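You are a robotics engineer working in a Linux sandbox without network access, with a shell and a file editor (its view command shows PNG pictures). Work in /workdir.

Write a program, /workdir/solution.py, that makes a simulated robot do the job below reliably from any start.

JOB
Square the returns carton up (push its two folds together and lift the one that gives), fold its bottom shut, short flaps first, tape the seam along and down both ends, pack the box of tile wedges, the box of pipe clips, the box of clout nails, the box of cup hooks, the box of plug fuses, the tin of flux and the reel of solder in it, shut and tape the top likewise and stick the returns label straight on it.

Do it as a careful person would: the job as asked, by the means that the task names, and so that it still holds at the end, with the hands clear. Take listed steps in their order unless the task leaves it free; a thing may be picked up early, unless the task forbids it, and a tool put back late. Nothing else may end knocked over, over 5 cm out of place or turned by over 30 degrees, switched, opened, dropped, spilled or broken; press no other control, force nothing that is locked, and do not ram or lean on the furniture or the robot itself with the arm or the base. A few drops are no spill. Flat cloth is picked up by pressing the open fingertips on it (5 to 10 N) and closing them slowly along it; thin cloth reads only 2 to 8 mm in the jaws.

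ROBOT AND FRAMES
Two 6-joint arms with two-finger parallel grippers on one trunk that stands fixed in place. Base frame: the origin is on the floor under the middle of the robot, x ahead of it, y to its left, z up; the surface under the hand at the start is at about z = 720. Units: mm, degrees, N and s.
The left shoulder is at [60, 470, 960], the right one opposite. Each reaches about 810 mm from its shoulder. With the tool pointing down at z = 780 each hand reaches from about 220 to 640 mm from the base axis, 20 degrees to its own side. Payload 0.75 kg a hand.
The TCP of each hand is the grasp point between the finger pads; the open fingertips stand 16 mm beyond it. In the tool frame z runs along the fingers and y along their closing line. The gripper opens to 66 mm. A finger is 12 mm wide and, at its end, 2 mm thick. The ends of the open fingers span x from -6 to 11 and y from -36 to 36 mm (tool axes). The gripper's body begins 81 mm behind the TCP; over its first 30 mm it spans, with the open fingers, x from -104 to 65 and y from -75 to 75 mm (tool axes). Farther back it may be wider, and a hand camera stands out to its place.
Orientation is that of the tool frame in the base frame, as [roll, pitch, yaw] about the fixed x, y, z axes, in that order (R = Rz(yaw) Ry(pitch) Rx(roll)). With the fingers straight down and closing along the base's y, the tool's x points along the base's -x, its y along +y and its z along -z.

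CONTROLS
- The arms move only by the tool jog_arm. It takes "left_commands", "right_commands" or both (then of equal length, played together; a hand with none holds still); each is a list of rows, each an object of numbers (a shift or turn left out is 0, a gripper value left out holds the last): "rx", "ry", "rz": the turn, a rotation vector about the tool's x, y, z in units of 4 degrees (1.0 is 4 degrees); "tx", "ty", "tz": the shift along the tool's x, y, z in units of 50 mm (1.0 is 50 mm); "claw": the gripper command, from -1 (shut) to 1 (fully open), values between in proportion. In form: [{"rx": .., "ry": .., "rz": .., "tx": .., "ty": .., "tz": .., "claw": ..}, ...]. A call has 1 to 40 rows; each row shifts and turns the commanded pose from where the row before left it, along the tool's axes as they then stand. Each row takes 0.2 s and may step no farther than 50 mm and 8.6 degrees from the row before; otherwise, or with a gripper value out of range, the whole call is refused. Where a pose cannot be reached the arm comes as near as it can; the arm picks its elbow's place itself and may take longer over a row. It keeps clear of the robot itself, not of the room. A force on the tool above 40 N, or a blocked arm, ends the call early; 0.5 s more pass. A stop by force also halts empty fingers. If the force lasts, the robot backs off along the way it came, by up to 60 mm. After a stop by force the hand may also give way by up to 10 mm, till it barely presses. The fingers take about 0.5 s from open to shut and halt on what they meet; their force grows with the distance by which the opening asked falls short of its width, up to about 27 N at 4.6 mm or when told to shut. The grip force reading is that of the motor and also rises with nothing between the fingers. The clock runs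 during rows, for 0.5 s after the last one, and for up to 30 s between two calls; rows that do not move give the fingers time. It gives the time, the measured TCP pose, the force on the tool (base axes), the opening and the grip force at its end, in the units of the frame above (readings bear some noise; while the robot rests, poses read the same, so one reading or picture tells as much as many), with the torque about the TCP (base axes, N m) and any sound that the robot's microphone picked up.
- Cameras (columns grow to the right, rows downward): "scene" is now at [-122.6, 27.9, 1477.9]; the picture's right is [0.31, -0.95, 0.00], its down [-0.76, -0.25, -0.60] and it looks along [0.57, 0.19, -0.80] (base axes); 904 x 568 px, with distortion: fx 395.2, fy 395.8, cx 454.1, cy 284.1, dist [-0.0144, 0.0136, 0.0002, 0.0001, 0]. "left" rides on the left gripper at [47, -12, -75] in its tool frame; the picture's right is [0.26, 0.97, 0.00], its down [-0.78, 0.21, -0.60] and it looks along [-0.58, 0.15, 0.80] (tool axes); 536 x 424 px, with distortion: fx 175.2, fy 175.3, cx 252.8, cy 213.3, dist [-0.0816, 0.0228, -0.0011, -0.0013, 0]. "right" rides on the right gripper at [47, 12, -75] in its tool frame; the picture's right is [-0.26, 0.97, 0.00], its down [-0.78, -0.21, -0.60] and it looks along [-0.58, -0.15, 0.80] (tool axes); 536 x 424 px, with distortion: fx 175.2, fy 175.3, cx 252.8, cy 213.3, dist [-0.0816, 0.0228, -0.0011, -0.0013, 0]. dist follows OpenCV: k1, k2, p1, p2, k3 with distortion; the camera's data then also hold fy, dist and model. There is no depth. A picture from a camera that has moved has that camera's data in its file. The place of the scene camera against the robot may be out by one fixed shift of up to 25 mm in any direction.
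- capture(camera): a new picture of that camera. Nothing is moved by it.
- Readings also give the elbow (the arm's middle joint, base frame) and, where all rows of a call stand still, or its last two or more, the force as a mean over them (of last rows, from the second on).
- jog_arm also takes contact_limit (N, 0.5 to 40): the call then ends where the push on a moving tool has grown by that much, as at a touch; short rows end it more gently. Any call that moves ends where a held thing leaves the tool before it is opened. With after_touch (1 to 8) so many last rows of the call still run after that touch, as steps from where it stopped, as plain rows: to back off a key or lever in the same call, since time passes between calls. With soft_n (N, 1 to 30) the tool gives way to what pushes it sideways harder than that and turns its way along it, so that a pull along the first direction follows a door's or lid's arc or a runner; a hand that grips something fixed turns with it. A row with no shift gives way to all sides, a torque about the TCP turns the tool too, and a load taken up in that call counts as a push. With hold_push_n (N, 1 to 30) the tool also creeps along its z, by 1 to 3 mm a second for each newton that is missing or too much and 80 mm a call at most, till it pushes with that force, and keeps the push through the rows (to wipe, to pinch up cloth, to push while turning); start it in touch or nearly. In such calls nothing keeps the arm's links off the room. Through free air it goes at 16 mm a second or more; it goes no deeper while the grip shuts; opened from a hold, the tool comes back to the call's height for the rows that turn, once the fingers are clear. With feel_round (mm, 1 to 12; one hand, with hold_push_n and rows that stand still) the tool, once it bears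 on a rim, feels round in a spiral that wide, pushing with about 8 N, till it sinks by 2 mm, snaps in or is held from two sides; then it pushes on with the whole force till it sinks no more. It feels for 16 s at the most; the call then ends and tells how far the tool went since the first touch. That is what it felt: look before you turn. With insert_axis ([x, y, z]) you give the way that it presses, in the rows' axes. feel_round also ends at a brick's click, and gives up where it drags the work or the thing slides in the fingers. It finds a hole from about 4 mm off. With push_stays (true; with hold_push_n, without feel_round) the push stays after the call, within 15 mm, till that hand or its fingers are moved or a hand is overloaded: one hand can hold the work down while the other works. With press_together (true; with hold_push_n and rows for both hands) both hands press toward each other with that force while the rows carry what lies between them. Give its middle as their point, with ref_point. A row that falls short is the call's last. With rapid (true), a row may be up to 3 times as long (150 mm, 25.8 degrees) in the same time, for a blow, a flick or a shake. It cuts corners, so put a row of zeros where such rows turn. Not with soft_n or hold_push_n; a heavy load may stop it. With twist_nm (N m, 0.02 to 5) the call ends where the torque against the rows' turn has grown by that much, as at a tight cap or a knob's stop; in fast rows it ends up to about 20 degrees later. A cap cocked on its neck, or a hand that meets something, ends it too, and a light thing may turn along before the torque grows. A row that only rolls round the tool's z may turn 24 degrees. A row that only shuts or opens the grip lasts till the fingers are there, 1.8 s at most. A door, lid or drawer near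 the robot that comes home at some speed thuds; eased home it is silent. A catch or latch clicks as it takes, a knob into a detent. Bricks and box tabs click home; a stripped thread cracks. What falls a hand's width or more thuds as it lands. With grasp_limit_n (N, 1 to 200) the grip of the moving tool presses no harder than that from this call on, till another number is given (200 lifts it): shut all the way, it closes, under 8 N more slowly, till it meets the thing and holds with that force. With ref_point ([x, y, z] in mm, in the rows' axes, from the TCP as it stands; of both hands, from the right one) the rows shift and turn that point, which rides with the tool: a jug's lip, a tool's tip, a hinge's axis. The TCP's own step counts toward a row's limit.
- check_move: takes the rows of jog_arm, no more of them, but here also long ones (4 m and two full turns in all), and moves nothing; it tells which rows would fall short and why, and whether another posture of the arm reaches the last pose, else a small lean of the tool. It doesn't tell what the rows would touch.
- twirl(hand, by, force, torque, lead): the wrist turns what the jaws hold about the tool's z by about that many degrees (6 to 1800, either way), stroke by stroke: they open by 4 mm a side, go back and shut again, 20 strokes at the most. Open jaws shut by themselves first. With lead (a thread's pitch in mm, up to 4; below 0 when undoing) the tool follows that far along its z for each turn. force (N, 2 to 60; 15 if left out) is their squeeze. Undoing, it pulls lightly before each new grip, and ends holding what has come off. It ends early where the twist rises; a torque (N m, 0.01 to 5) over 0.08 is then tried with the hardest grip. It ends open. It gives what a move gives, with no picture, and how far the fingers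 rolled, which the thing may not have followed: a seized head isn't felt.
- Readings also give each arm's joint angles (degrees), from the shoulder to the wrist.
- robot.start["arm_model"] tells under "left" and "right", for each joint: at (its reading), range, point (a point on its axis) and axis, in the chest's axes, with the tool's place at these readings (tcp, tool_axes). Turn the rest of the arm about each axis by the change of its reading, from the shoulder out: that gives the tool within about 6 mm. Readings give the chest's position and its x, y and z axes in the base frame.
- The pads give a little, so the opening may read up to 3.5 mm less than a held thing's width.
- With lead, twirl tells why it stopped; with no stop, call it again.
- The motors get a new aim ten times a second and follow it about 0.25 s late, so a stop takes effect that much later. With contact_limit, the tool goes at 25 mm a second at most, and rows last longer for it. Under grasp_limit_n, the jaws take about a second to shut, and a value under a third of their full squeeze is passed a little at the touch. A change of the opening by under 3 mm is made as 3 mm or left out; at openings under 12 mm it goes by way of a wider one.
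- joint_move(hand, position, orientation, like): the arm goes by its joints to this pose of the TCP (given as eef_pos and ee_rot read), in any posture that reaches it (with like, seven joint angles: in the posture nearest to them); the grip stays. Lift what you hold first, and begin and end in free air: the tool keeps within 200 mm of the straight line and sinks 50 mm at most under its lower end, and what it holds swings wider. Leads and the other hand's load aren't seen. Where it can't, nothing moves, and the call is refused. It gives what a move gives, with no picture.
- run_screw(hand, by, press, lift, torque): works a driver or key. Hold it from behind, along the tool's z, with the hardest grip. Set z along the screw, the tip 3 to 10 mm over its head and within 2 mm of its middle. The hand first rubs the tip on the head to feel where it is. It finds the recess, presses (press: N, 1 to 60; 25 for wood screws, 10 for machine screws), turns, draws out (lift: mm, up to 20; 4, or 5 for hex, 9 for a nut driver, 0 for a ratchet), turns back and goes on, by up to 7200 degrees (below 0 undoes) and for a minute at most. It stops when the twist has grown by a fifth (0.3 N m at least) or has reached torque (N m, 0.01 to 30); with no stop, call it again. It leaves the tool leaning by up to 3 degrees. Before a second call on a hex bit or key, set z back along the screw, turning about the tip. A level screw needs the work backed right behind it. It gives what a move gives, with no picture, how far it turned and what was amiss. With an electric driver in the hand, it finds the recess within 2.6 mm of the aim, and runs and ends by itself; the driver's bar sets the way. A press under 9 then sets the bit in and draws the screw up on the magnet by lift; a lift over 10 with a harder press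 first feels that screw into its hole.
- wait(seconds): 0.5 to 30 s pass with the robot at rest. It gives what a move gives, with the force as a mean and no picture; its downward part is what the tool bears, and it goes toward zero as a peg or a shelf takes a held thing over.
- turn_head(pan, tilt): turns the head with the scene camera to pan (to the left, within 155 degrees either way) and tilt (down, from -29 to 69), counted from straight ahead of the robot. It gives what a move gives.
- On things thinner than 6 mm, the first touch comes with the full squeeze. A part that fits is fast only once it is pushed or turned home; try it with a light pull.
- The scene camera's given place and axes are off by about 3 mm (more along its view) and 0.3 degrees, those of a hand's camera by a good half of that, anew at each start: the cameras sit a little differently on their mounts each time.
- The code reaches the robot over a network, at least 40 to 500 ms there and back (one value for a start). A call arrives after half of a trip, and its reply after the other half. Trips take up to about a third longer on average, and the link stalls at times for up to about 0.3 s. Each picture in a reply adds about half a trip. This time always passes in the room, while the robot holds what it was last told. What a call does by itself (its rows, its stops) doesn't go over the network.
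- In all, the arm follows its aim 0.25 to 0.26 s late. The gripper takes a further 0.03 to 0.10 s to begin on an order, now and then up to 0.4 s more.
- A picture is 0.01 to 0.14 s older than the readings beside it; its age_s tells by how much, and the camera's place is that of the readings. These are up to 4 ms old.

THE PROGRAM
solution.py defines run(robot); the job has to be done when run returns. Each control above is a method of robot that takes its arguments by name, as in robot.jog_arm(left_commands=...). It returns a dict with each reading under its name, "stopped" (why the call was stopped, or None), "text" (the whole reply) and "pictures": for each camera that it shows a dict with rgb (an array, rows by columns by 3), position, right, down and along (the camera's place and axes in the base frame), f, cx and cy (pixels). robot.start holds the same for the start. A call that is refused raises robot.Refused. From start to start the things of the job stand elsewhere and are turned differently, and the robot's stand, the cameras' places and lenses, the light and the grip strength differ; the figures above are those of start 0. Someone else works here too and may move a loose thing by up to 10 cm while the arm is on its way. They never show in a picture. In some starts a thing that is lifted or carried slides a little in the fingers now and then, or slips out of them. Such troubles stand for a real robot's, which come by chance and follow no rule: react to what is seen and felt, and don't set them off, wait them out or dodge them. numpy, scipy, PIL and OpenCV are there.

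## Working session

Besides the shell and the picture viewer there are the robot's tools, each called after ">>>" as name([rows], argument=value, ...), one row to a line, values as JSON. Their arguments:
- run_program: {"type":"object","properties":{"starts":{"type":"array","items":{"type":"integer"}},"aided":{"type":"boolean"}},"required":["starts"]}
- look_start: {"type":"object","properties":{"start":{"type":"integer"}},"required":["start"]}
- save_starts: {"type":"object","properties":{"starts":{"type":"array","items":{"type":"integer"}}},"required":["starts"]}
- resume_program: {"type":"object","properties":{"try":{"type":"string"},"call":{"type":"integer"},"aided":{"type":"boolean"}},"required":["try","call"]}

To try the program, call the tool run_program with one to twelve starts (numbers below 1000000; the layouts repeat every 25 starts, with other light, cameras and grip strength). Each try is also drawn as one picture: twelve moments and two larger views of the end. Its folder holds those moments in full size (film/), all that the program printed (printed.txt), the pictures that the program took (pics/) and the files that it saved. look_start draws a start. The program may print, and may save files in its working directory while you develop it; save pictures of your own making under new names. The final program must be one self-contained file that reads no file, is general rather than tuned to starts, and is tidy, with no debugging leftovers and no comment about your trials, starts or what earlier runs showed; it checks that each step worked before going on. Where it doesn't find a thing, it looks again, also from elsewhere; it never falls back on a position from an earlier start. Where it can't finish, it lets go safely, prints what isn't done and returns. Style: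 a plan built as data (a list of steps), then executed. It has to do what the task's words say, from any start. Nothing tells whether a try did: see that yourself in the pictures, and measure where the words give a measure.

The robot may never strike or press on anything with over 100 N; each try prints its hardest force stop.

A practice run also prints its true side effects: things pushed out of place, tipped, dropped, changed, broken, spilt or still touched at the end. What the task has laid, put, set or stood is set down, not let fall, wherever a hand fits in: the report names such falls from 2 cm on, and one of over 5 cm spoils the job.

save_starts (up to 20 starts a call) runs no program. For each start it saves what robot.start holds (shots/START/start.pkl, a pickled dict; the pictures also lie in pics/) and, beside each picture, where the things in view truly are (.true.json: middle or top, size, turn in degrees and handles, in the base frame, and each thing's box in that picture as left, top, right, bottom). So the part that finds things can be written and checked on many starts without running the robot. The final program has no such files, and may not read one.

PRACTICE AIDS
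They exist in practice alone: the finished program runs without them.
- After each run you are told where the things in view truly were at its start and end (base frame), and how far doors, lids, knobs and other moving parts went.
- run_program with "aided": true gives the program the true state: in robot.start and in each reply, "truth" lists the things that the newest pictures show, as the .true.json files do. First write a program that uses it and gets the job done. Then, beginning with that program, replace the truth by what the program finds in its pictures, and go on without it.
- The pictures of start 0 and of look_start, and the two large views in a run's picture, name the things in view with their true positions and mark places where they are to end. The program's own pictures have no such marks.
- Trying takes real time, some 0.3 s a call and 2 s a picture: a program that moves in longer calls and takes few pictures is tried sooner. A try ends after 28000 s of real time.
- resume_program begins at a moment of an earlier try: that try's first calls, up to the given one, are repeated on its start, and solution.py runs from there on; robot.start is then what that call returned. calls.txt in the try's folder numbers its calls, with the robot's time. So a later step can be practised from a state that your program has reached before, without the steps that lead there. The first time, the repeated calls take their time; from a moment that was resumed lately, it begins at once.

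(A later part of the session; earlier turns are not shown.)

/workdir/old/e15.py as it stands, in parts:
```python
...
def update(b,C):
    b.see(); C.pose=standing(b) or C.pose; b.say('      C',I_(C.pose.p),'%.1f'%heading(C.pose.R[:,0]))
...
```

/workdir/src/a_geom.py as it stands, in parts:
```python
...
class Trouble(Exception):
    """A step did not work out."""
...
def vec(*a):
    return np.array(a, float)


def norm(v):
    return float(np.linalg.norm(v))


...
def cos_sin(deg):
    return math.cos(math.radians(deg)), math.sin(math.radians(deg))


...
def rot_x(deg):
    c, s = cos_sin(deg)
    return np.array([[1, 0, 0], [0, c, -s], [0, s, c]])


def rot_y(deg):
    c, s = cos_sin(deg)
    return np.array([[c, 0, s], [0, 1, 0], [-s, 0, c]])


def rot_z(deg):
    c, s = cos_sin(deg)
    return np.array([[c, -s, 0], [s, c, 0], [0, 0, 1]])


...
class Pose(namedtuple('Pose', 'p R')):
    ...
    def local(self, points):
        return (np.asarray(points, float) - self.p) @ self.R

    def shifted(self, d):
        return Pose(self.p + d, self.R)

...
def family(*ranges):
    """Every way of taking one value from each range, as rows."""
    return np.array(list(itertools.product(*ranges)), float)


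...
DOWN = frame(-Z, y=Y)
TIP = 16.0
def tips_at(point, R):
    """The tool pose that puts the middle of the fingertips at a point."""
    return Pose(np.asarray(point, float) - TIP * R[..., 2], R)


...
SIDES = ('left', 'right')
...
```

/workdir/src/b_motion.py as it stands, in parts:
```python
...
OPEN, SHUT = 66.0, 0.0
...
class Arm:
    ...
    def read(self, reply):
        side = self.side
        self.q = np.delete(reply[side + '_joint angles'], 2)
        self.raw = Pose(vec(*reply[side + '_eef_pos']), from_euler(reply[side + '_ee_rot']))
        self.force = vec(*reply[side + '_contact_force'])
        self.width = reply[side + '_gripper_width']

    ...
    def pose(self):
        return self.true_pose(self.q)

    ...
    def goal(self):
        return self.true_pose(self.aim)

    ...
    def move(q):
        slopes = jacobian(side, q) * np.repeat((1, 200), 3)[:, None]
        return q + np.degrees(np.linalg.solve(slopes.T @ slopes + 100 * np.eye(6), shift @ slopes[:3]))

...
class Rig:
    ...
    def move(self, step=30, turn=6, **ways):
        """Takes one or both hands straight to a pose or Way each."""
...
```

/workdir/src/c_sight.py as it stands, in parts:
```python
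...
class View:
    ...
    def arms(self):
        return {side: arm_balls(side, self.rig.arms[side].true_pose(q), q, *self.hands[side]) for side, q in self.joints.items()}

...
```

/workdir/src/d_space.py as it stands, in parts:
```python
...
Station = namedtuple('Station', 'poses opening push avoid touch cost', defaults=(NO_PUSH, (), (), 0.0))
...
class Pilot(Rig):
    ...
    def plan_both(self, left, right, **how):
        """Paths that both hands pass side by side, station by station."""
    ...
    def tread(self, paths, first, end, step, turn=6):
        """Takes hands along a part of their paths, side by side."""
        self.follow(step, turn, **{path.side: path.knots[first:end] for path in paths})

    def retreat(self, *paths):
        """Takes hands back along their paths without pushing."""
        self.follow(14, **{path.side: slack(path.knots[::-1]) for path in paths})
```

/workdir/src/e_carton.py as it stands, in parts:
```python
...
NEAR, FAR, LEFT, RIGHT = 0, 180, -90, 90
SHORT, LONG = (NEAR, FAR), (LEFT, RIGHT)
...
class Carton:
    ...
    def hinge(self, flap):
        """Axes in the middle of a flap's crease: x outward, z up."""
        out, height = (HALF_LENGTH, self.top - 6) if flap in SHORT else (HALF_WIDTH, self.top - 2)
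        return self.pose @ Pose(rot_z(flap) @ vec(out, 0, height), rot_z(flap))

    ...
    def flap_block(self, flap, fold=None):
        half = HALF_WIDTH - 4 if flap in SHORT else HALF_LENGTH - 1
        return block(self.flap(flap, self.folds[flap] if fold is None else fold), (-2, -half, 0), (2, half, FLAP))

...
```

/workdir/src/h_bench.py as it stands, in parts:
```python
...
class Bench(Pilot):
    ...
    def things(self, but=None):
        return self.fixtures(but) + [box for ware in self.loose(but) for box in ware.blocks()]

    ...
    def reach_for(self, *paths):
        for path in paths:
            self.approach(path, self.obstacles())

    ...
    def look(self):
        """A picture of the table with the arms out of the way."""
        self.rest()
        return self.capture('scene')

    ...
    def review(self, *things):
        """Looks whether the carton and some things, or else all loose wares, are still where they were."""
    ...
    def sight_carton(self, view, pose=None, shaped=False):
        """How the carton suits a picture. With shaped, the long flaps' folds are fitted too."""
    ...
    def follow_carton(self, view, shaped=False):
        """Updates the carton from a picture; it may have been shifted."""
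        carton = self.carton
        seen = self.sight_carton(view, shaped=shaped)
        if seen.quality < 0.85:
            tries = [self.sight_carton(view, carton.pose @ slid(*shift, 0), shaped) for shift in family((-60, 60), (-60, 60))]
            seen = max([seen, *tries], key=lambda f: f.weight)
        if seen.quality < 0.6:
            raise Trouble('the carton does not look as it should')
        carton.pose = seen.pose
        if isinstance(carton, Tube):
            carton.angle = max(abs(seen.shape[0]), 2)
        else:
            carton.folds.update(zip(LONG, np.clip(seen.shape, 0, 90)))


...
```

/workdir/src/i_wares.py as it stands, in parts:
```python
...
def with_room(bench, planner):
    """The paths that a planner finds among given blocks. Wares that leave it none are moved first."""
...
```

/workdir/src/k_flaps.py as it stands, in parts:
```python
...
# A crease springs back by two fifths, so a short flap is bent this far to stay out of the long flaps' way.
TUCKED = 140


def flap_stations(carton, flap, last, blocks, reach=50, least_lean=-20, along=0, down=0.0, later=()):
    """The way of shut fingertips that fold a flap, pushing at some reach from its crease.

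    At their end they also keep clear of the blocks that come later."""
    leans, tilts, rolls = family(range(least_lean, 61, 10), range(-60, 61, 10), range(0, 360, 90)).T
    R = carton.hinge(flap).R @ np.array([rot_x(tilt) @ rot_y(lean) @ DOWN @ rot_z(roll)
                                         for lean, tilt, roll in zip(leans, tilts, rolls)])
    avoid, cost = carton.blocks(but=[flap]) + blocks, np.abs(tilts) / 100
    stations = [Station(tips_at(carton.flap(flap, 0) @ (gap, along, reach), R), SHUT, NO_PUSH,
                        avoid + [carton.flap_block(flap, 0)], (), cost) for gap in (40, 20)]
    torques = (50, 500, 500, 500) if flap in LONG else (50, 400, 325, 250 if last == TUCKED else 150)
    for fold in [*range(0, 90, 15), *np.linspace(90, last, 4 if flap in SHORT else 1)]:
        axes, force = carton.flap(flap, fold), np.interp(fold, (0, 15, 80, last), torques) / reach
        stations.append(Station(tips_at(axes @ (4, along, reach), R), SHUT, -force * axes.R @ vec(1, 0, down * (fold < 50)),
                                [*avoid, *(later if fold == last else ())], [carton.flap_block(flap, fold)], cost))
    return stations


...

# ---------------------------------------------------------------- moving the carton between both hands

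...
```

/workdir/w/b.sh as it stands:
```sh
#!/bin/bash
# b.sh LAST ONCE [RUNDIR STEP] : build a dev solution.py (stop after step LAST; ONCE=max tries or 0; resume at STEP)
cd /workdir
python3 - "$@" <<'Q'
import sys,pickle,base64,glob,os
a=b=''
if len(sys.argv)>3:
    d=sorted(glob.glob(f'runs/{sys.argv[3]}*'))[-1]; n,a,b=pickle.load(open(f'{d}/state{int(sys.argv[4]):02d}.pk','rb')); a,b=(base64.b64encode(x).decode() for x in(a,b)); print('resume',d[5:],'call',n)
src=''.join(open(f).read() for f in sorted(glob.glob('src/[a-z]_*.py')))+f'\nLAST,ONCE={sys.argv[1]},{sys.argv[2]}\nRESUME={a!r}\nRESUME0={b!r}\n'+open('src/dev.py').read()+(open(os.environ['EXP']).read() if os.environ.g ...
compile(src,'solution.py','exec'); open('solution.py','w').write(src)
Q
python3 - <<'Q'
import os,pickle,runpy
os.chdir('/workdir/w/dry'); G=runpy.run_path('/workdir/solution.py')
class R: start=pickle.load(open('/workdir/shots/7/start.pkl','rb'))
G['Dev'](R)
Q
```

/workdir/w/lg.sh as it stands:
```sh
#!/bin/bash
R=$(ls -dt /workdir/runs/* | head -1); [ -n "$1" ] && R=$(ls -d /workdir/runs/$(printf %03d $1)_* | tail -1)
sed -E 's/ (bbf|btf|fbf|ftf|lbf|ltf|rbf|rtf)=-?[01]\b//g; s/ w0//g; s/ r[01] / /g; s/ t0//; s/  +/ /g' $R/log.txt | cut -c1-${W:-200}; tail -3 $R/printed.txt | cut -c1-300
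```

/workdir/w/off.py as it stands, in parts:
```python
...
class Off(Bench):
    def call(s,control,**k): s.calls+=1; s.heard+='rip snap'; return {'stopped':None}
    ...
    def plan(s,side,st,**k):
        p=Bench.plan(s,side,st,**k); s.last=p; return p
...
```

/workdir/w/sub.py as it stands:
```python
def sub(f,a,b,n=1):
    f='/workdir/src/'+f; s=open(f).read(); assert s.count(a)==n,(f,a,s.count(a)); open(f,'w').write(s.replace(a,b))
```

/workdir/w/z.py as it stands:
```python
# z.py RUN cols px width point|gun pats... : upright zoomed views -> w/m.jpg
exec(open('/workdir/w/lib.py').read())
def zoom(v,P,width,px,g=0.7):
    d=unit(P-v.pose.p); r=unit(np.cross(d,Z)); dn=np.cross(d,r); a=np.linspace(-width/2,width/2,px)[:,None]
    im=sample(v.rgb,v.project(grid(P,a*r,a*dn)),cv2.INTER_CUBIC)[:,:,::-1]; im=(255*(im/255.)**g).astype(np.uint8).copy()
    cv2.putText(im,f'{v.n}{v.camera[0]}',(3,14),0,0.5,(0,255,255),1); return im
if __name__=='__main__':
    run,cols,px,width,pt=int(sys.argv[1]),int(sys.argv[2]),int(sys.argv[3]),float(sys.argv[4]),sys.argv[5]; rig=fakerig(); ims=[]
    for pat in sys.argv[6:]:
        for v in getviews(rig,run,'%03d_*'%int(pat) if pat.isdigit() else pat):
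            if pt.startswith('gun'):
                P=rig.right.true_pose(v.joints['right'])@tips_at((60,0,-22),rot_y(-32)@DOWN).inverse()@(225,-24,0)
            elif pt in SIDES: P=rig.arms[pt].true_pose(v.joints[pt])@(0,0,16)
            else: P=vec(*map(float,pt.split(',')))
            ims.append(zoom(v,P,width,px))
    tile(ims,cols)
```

```bash
cd /workdir; grep -n "def pushes" -A14 old/x1.py; cat old/e20.py | head -30; W=130 w/lg.sh 36 | head -24; python3 w/z.py 59 4 320 520 385,-110,860 128 136; ls runs/059_start7/film
```

```text
14:def pushes(C,flap,folds,r,F,leans,sides,rolls=(0,180)):
15-    H=C.hinge(flap); avoid=C.blocks(but=[flap]); tags=family(leans,sides,rolls)
16-    R=np.array([H.R@rot_x(sd)@rot_y(lean)@DOWN@rot_z(roll) for lean,sd,roll in tags]); cost=np.abs(tags[:,1])/100
17-    st=[Station(tips_at(C.flap(flap,0)@(g,0,r),R),SHUT,NO_PUSH,avoid+[C.flap_block(flap,0)],(),cost) for g in(40,20)]
18-    return st+[Station(tips_at(C.flap(flap,a)@(4,0,r),R),SHUT,-F(a)*C.flap(flap,a).R[:,0],avoid,[C.flap_block(flap,a)],cost) for a in folds],tags
19-def free(knots): return [Knot(k.q,k.opening) for k in knots]
20-ROLLER=vec(235.3,-33.5,0)
21-def hold(beta): return tips_at((60,0,-22),rot_y(-beta)@DOWN)
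22-HOLD=hold(36)
23-GUN=np.array([[u,0,0,17] for u in range(-50,80,20)]+[[133+29*cos_sin(a)[0],25+29*cos_sin(a)[1],0,25] for a in range(0,360,30)]+[[u,-15,w,12] for u in(190,205) for w in(-17,0,17)]+[[235,-33,w,12] for w in(-17,0,17)],float)
24-GUNLOAD=Load(np.column_stack([HOLD.local(GUN[:,:3]),GUN[:,3]]),4.5,HOLD.local((130,10,0)),HOLD.local(ROLLER),HOLD.R.T@Z)
25-def gun_R(e,roll=0,yaw=0):
26-    c,s=cos_sin(e); u=-(X*c+Z*s); v=-X*s+Z*c
27-    return rot_z(yaw)@rot_x(roll)@np.column_stack([u,v,np.cross(u,v)])
28-def roller_at(C,x,z,es,F=(0,0),dev=(0,),like=None,y=0):
def standing(b,which='bottom'):
    cs=[];ys=[]
    for n,d in(('front',87),('back',87),('left',122),('right',122)):
        t=b.T.get(f'returns carton {n} {which} flap')
        if t and t['seen']==b.n:
            a=vec(*t['axis']); inward=np.cross(a,Z); cs.append(vec(*t['pivot'])+inward*d); ys.append(heading(a)+(90 if d>100 else 0))
    if not cs: return None
    c=np.mean(cs,0); y=ys[0]+np.mean(wrap(np.array(ys)-ys[0],180))
    return Pose(vec(c[0],c[1],TABLE),rot_z(wrap(y-b.seam,180)+b.seam))
def update(b,C):
    b.see(); C.pose=standing(b,'bottom' if C.top>150 else 'top') or C.pose; b.say('      C',I_(C.pose.p),'%.1f'%heading(C.pose.R[:,0]))
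def family(*ranges):
    return np.array(list(itertools.product(*ranges)),float)
def pushes(C,flap,folds,r,F,leans,sides,rolls=(0,180)):
    H=C.hinge(flap); avoid=C.blocks(but=[flap]); tags=family(leans,sides,rolls)
    R=np.array([H.R@rot_x(sd)@rot_y(lean)@DOWN@rot_z(roll) for lean,sd,roll in tags]); cost=np.abs(tags[:,1])/100
    st=[Station(tips_at(C.flap(flap,0)@(g,0,r),R),SHUT,NO_PUSH,avoid+[C.flap_block(flap,0)],(),cost) for g in(40,20)]
    return st+[Station(tips_at(C.flap(flap,a)@(4,0,r),R),SHUT,-F(a)*C.flap(flap,a).R[:,0],avoid,[C.flap_block(flap,a)],cost) for a in folds],tags
def free(knots): return [Knot(k.q,k.opening) for k in knots]
ROLLER=vec(235.3,-33.5,0)
def hold(beta): return tips_at((60,0,-22),rot_y(-beta)@DOWN)
HOLD=hold(36)
GUN=np.array([[u,0,0,17] for u in range(-50,80,20)]+[[133+29*cos_sin(a)[0],25+29*cos_sin(a)[1],0,25] for a in range(0,360,30)]+[[u,-15,w,12] for u in(190,205) for w in(-17,0,17)]+[[235,-33,w,12] for w in(-17,0,17)],float)
GUNLOAD=Load(np.column_stack([HOLD.local(GUN[:,:3]),GUN[:,3]]),4.5,HOLD.local((130,10,0)),HOLD.local(ROLLER),HOLD.R.T@Z)
def gun_R(e,roll=0,yaw=0):
    c,s=cos_sin(e); u=-(X*c+Z*s); v=-X*s+Z*c
    return rot_z(yaw)@rot_x(roll)@np.column_stack([u,v,np.cross(u,v)])
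def roller_at(C,x,z,es,F=(0,0),dev=(0,),like=None,y=0):
    tags=family(es,dev,dev); R=np.array([gun_R(*t) for t in tags])
    cost=(np.abs(tags[:,1])+np.abs(tags[:,2]))/6+(np.abs(tags[:,0]-like)/20 if like else 0)
39 R 389,-166,1037 e 0,1,1 F -2,-2,-1 w2
40 R 321,-132,1019 e 2,-1,-2 F 3,4,0 w2
41 R 318,-133,978 e -1,-1,-2 F 0,0,2 w2
42 grip R 318,-133,977 e -1,-1,-3 F 0,0,2 w30
43 R 319,-142,1058 e 1,-2,2 F 1,1,-2 w30
 [44s] C 391,22,856 y161 t90 bw=92 rw=88
 C 358,-58,720 159.5
[(np.float64(0.5430876946634601), np.float64(9.999992370605469)), (np.float64(0.7998641013398463), np.float64(3.6257267228316152))
45 L 201,0,967 e 0,-1,-1 F -1,4,0
46 R 510,-123,969 e -1,-2,2 F -6,-4,-1 w30
47 grip R 510,-122,970 e -1,-1,2 F -2,-1,1
48 L 277,-28,883 e -3,1,-3 F 2,4,1 R 438,-91,882 e -2,-2,-4 F -8,-3,2
 [50s] C 388,21,856 y161 t90 bw=92 lbf=145 lw=88 rbf=142 rw=88
 C 356,-60,720 158.3
51 L 202,-1,968 e 1,-1,0 F 1,-5,0 R 510,-120,969 e -1,2,1 F 8,2,1
 [52s] C 388,21,856 y161 t90 lbf=88 lw=88 rbf=86 rw=88
 C 356,-60,720 159.5
[(np.float64(0.42021654447151613), np.float64(11.29481315612793)), (np.float64(0.4807665435319602), np.float64(9.014301300048828))
53 L 406,71,972 e 1,0,0 F 0,0,0
54 R 313,-179,982 e -1,1,4 F 2,2,1
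55 L 371,-20,920 e -1,-2,-1 F 1,-1,12 R 344,-94,925 e 0,-2,-2 F 1,2,16
 [57s] C 390,18,856 y159 t90 bbf=90 bw=91 fbf=90 lbf=90 rbf=90 rw=89
 C 357,-62,720 158.2
58 L 405,73,974 e 0,2,1 F 4,-3,-2 R 314,-180,977 e 0,0,0 F -3,-2,-1
(320, 1280, 3)
00_232s.png
01_233s.png
02_247s.png
03_281s.png
04_292s.png
05_312s.png
06_322s.png
07_343s.png
08_372s.png
09_428s.png
10_437s.png
11_445s.png
```

```bash
cd /workdir; sed -n 30,60p old/e20.py | cut -c1-260; sed -n 128,136p runs/059_start7/calls.txt
```

```text
    cost=(np.abs(tags[:,1])+np.abs(tags[:,2]))/6+(np.abs(tags[:,0]-like)/20 if like else 0)
    return Station(C.pose@Pose(vec(x,y,z)-R@ROLLER,R)@HOLD,SHUT,C.pose.R@vec(F[0],0,F[1]),(),[C.hull()],cost),tags
def straddle(C,x,F=14):
    tags=family((30,40,50,60),(0,-10,-20,-30),(0,180)); R=np.array([C.pose.R@rot_z(az)@rot_y(lean)@DOWN@rot_z(roll) for lean,az,roll in tags])
    return [Station(tips_at(C.pose@(x,0,C.top+h),R),OPEN,-f*Z,(),C.walls(),np.abs(tags[:,1])/60) for h,f in((75,0),(44,2),(20,F),(3,F))]
def aside(C,x,y,F=14):
    tags=family((30,45,60),(-30,-60,-90,-120),(0,180)); R=np.array([C.pose.R@rot_z(az)@rot_y(lean)@DOWN@rot_z(roll) for lean,az,roll in tags])
    return [Station(tips_at(C.pose@(x,y,C.top+h),R),SHUT,-f*Z,(),C.walls(),np.abs(tags[:,0]-50)/40+np.abs(tags[:,1]+90)/60) for h,f in((40,0),(8,0),(3,F))]
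def gunsay(b,C):
    t=next((t for n,t in b.T.items() if 'gun' in n),None); G=b.right.pose@HOLD.inverse()
    if t and t['seen']==b.n: b.say('      gun h err',I_(C.pose.R.T@(vec(*t['handles'][0])-G.p)),'roller',I_(C.pose.local(G@ROLLER)))
def tape_path(C):
    T=C.top; D=(-8,-4,0,4,8); up=range(80,96,5); dn=range(20,36,5); st=[]
    st+=[roller_at(C,-136-g,T-62,up,(F,0),like=88) for g,F in((25,0),(8,0),(0,6))]
    st+=[roller_at(C,-136,T-h,up,(6,0),like=85) for h in(45,30,15,5)]
    st+=[roller_at(C,-124-12*cos_sin(a)[0],T+12*cos_sin(a)[1],range(70,91,5),(3*cos_sin(a)[0],-3*cos_sin(a)[1]),like=80) for a in(0,30,60,90)]
    st+=[roller_at(C,x,T+12,range(20,86,4),(0,-7),D) for x in range(-114,115,12)]
    st+=[roller_at(C,124+12*cos_sin(a)[1],T+12*cos_sin(a)[0],dn,(-3*cos_sin(a)[1],-3*cos_sin(a)[0]),like=25) for a in(0,30,60,90)]
    st+=[roller_at(C,136,T-h,dn,(-5,0),like=25) for h in(10,25,40,55,70)]
    return [s for s,t in st],[t for s,t in st]
AWAY=vec(-90,-30,100,0,60,0)
def fold(b,C,flaps,A,r,F,leans,sides):
    P=b.plan_both(*[pushes(C,f,A,r,F,leans,sides,(0,90,180,270))[0] for f in flaps],turn=15); b.say([(p.cost,p.room) for p in P.values()])
    for s in SIDES: b.approach(P[s],[C.hull()])
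    b.follow(6,**{s:P[s].knots[1:] for s in SIDES}); b.call('wait',seconds=30); update(b,C)
    b.follow(12,**{s:free(P[s].knots[::-1]) for s in SIDES}); update(b,C)
def experiment(b):
    b.seam=160
    R=lambda a:rot_z(a)@rot_y(-3.4)@rot_z(-90)@frame(-Z,x=-Y)
    b.move(step=15,right=tips_at((390,-167,1020),R(0))); b.move(step=15,right=tips_at((320,-132,1005),R(-20)))
    b.move(step=8,right=Way(tips_at((320,-132,964),R(-20)),None,vec(0,0,-2)))
128 385.3 s capture
129 390.7 s jog_arm
130 393.1 s jog_arm
131 399.0 s jog_arm
132 427.7 s wait
133 430.9 s jog_arm
134 434.0 s jog_arm
135 436.4 s jog_arm
136 436.6 s capture
```

View /workdir/w/m.jpg

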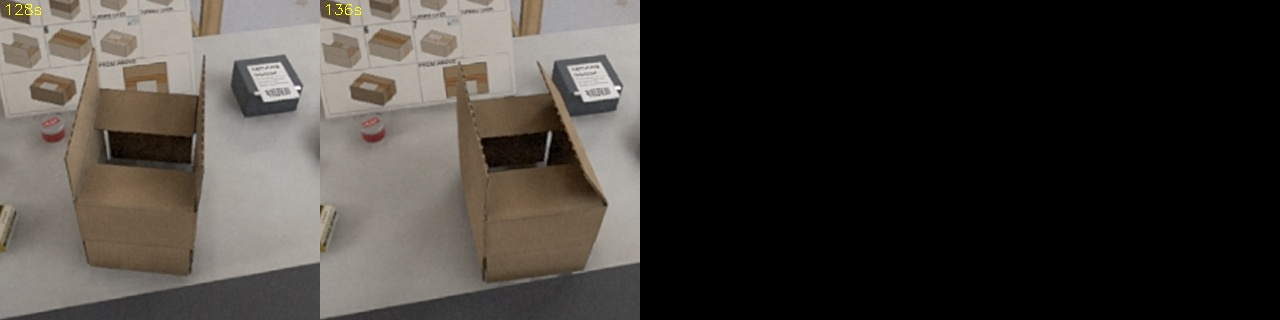

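```bash
cd /workdir; python3 - <<'P'
exec(open('/workdir/w/sub.py').read())
s=open('/workdir/src/k_flaps.py').read()
a=s.index('def flap_stations'); b=s.index('# ---------------------------------------------------------------- moving the carton')
s=s[:a]+'''def folding(flap, last, reach):
    """Fold, reach from the crease, gap and force of a fingertip that folds a flap."""
    torques = (50, 500, 500, 500) if flap in LONG else (50, 400, 325, 250 if last == TUCKED else 150)
    return [(0, reach, 40, 0), (0, reach, 20, 0)] + [
        (fold, reach, 0, np.interp(fold, (0, 15, 80, last), torques) / reach)
        for fold in (*range(0, 90, 15), *np.linspace(90, last, 4 if flap in SHORT else 1))]


def in_turn(first, second):
    """Two opposite foldings, staggered: the light carton would slide off if both creases had to give at once.

    The second fingertip backs its wall while the first flap goes half way, then catches up."""
    backing = [(0, -4, gap, force * cos_sin(fold)[0]) for fold, _, gap, force in first[:6]] + [(0, 25, 5, 0)]
    return first[:6] + first[5:6] * 5 + first[6:], backing + second[2:]


def flap_stations(carton, flap, way, blocks, least_lean=-20, along=0, later=()):
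    """Shut fingertips on a folding's way. They bear down as they push, and end clear of the blocks that come later."""
    leans, tilts, rolls = family(range(least_lean, 61, 10), range(-60, 61, 10), range(0, 360, 90)).T
    R = carton.hinge(flap).R @ np.array([rot_x(tilt) @ rot_y(lean) @ DOWN @ rot_z(roll)
                                         for lean, tilt, roll in zip(leans, tilts, rolls)])
    stations = []
    for fold, reach, gap, force in way:
        axes, board = carton.flap(flap, fold), [carton.flap_block(flap, fold)]
        avoid = [*carton.blocks(but=[flap]), *blocks, *(board if gap > 10 else ()), *(later if fold == way[-1][0] else ())]
        stations.append(Station(tips_at(axes @ (4 + gap, along, reach), R), SHUT,
                                -force * axes.R @ vec(1, 0, 0.5 * (fold < 50 and reach > 0)), avoid, board, np.abs(tilts) / 100))
    return stations


def check_folded(bench, side, flap, fold):
    """Feels whether a hand has got its flap as far as it should."""
    out, _, up = bench.carton.hinge(flap).local(bench.arms[side].pose @ (TIP * Z))
    if not -16 < math.degrees(math.atan2(4 - out, up)) % 360 - fold < (12 if flap in LONG else 25):
        raise Trouble('a flap does not go down')


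def fold_pair(bench, flaps, last, reach):
    """Folds two opposite flaps with both hands and holds them till their creases have set."""
    ways = in_turn(*(folding(flap, last, reach) for flap in flaps))
    paths = with_room(bench, lambda blocks: bench.plan_both(
        *(flap_stations(bench.carton, flap, way, blocks) for flap, way in zip(flaps, ways)), turn=15))
    bench.reach_for(*paths)
    bench.tread(paths, 1, None, 6)
    for side, flap in zip(SIDES, flaps):
        check_folded(bench, side, flap, last)
    bench.call('wait', seconds=26)
    bench.retreat(*paths)
    check_unmoved(bench, dict.fromkeys(flaps, 90 if flaps is SHORT else SPRUNG))


def check_unmoved(bench, folds):
    """Fingers that went their way have folded the flaps, unless the carton has gone with them."""
    carton, before = bench.carton, bench.carton.pose
    was, carton.folds = carton.folds, {**carton.folds, **folds}
    bench.follow_carton(bench.look())
    if norm(carton.pose.p - before.p) > 25:
        carton.folds = was
        raise Trouble('the carton has slid away from the fingers')


def fold_bottom(bench):
    bench.review()
    if bench.carton.folds[NEAR] == 0:
        fold_pair(bench, SHORT, TUCKED, 50)
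    fold_pair(bench, LONG, 90, 55)


def fold_top(bench):
    """Over the wares only the near short flap can be tucked in; the far one is held till a long flap covers it."""
    carton = bench.carton
    bench.review()
    blocks = bench.things()
    passing = {flap: [carton.flap_block(flap, fold) for fold in range(15, 91, 15)] for flap in LONG}
    first, second = in_turn(folding(NEAR, TUCKED, 50), folding(FAR, 97, 50))
    near, far = bench.plan_both(flap_stations(carton, NEAR, first, blocks),
                                flap_stations(carton, FAR, second, blocks, 10, -35, passing[LEFT]), turn=15)
    bench.reach_for(near, far)
    bench.tread([near, far], 1, None, 6)
    check_folded(bench, 'left', NEAR, TUCKED)
    check_folded(bench, 'right', FAR, 97)
    bench.call('wait', seconds=25)
    bench.retreat(near)
    carton.folds.update(dict.fromkeys(SHORT, 90))
    left = bench.plan('left', flap_stations(carton, LEFT, folding(LEFT, 90, 70), blocks, 0, 0, passing[RIGHT]), turn=15)
    bench.reach_for(left)
    bench.tread([left], 1, None, 6)
    check_folded(bench, 'left', LEFT, 90)
    carton.folds[LEFT] = 90
    for shift in ((0, 0, 0), (0, 0, 25), (-10, 15, 45)):
        bench.move(10, right=bench.right.goal.shifted(carton.pose.R @ shift))
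    right = bench.plan('right', flap_stations(carton, RIGHT, folding(RIGHT, 90, 60), blocks, 0), turn=15)
    bench.reach_for(right)
    bench.tread([right], 1, None, 6)
    check_folded(bench, 'right', RIGHT, 90)
    bench.call('wait', seconds=25)
    bench.retreat(left, right)
    check_unmoved(bench, dict.fromkeys(LONG, SPRUNG))


def check_flaps(bench):
    if min(bench.sight_carton(bench.look(), shaped=True).shape) < 20:
        raise Trouble('a long flap has not kept its fold')


'''+s[b:]
s=s.replace("TUCKED = 140\n","TUCKED, SPRUNG = 140, 53\n")
open('/workdir/src/k_flaps.py','w').write(s)
sub('h_bench.py',"if seen.quality < 0.85:","if seen.quality < 0.72:")
P
export OMP_NUM_THREADS=1 OPENBLAS_NUM_THREADS=1; python3 w/off.py 7; w/b.sh 99 2 059 5
```

```text
resume 059_start7 call 118Traceback (most recent call last):
  File "/workdir/w/off.py", line 70, in <module>
    if len(starts)==1: one(starts[0],*a,True)
                       ~~~^^^^^^^^^^^^^^^^^^^
  File "/workdir/w/off.py", line 59, in one
    elif i: st.check(b)
            ~~~~~~~~^^^
  File "/workdir/src/k_flaps.py", line 110, in check_flaps
    if min(bench.sight_carton(bench.look(), shaped=True).shape) < 20:
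           ~~~~~~~~~~~~~~~~~~^^^^^^^^^^^^^^^^^^^^^^^^^^^
  File "/workdir/src/h_bench.py", line 164, in sight_carton
    return fit(lambda *folds: carton_parts(carton.top, {**carton.folds, **dict(zip(LONG, folds))}), [view],
               pose or carton.pose, shape, size=260)
  File "/workdir/src/g_eyes.py", line 119, in fit
    patches, radius = patches_for(parts_of(*shape), views, pose, slack, size)
                      ~~~~~~~~~~~^^^^^^^^^^^^^^^^^^^^^^^^^^^^^^^^^^^^^^^^^^^^
  File "/workdir/src/g_eyes.py", line 105, in patches_for
    return [Patch(view, centre, 1.1 * radius + 2 * slack, size) for view in views], radius
            ~~~~~^^^^^^^^^^^^^^^^^^^^^^^^^^^^^^^^^^^^^^^^^^^^^^
  File "/workdir/src/g_eyes.py", line 68, in __init__
    self.pose = Pose(view.pose.p, frame(centre - view.pose.p, x=view.pose.R[:, 0] + 0.01))
                     ^^^^^^^^^
AttributeError: 'NoneType' object has no attribute 'pose'
```

```bash
cd /workdir; wc -l src/*.py; ls
```

```text
   207 src/a_geom.py
   235 src/b_motion.py
   175 src/c_sight.py
   261 src/d_space.py
    87 src/dev.py
    58 src/e_carton.py
    83 src/f_looks.py
   180 src/g_eyes.py
   245 src/h_bench.py
   287 src/i_wares.py
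   223 src/j_tube.py
   173 src/k_flaps.py
   160 src/l_tape.py
    86 src/m_label.py
    77 src/z_plan.py
  2537 total
old
pics
runs
shots
solution.py
src
start0
w
x
```

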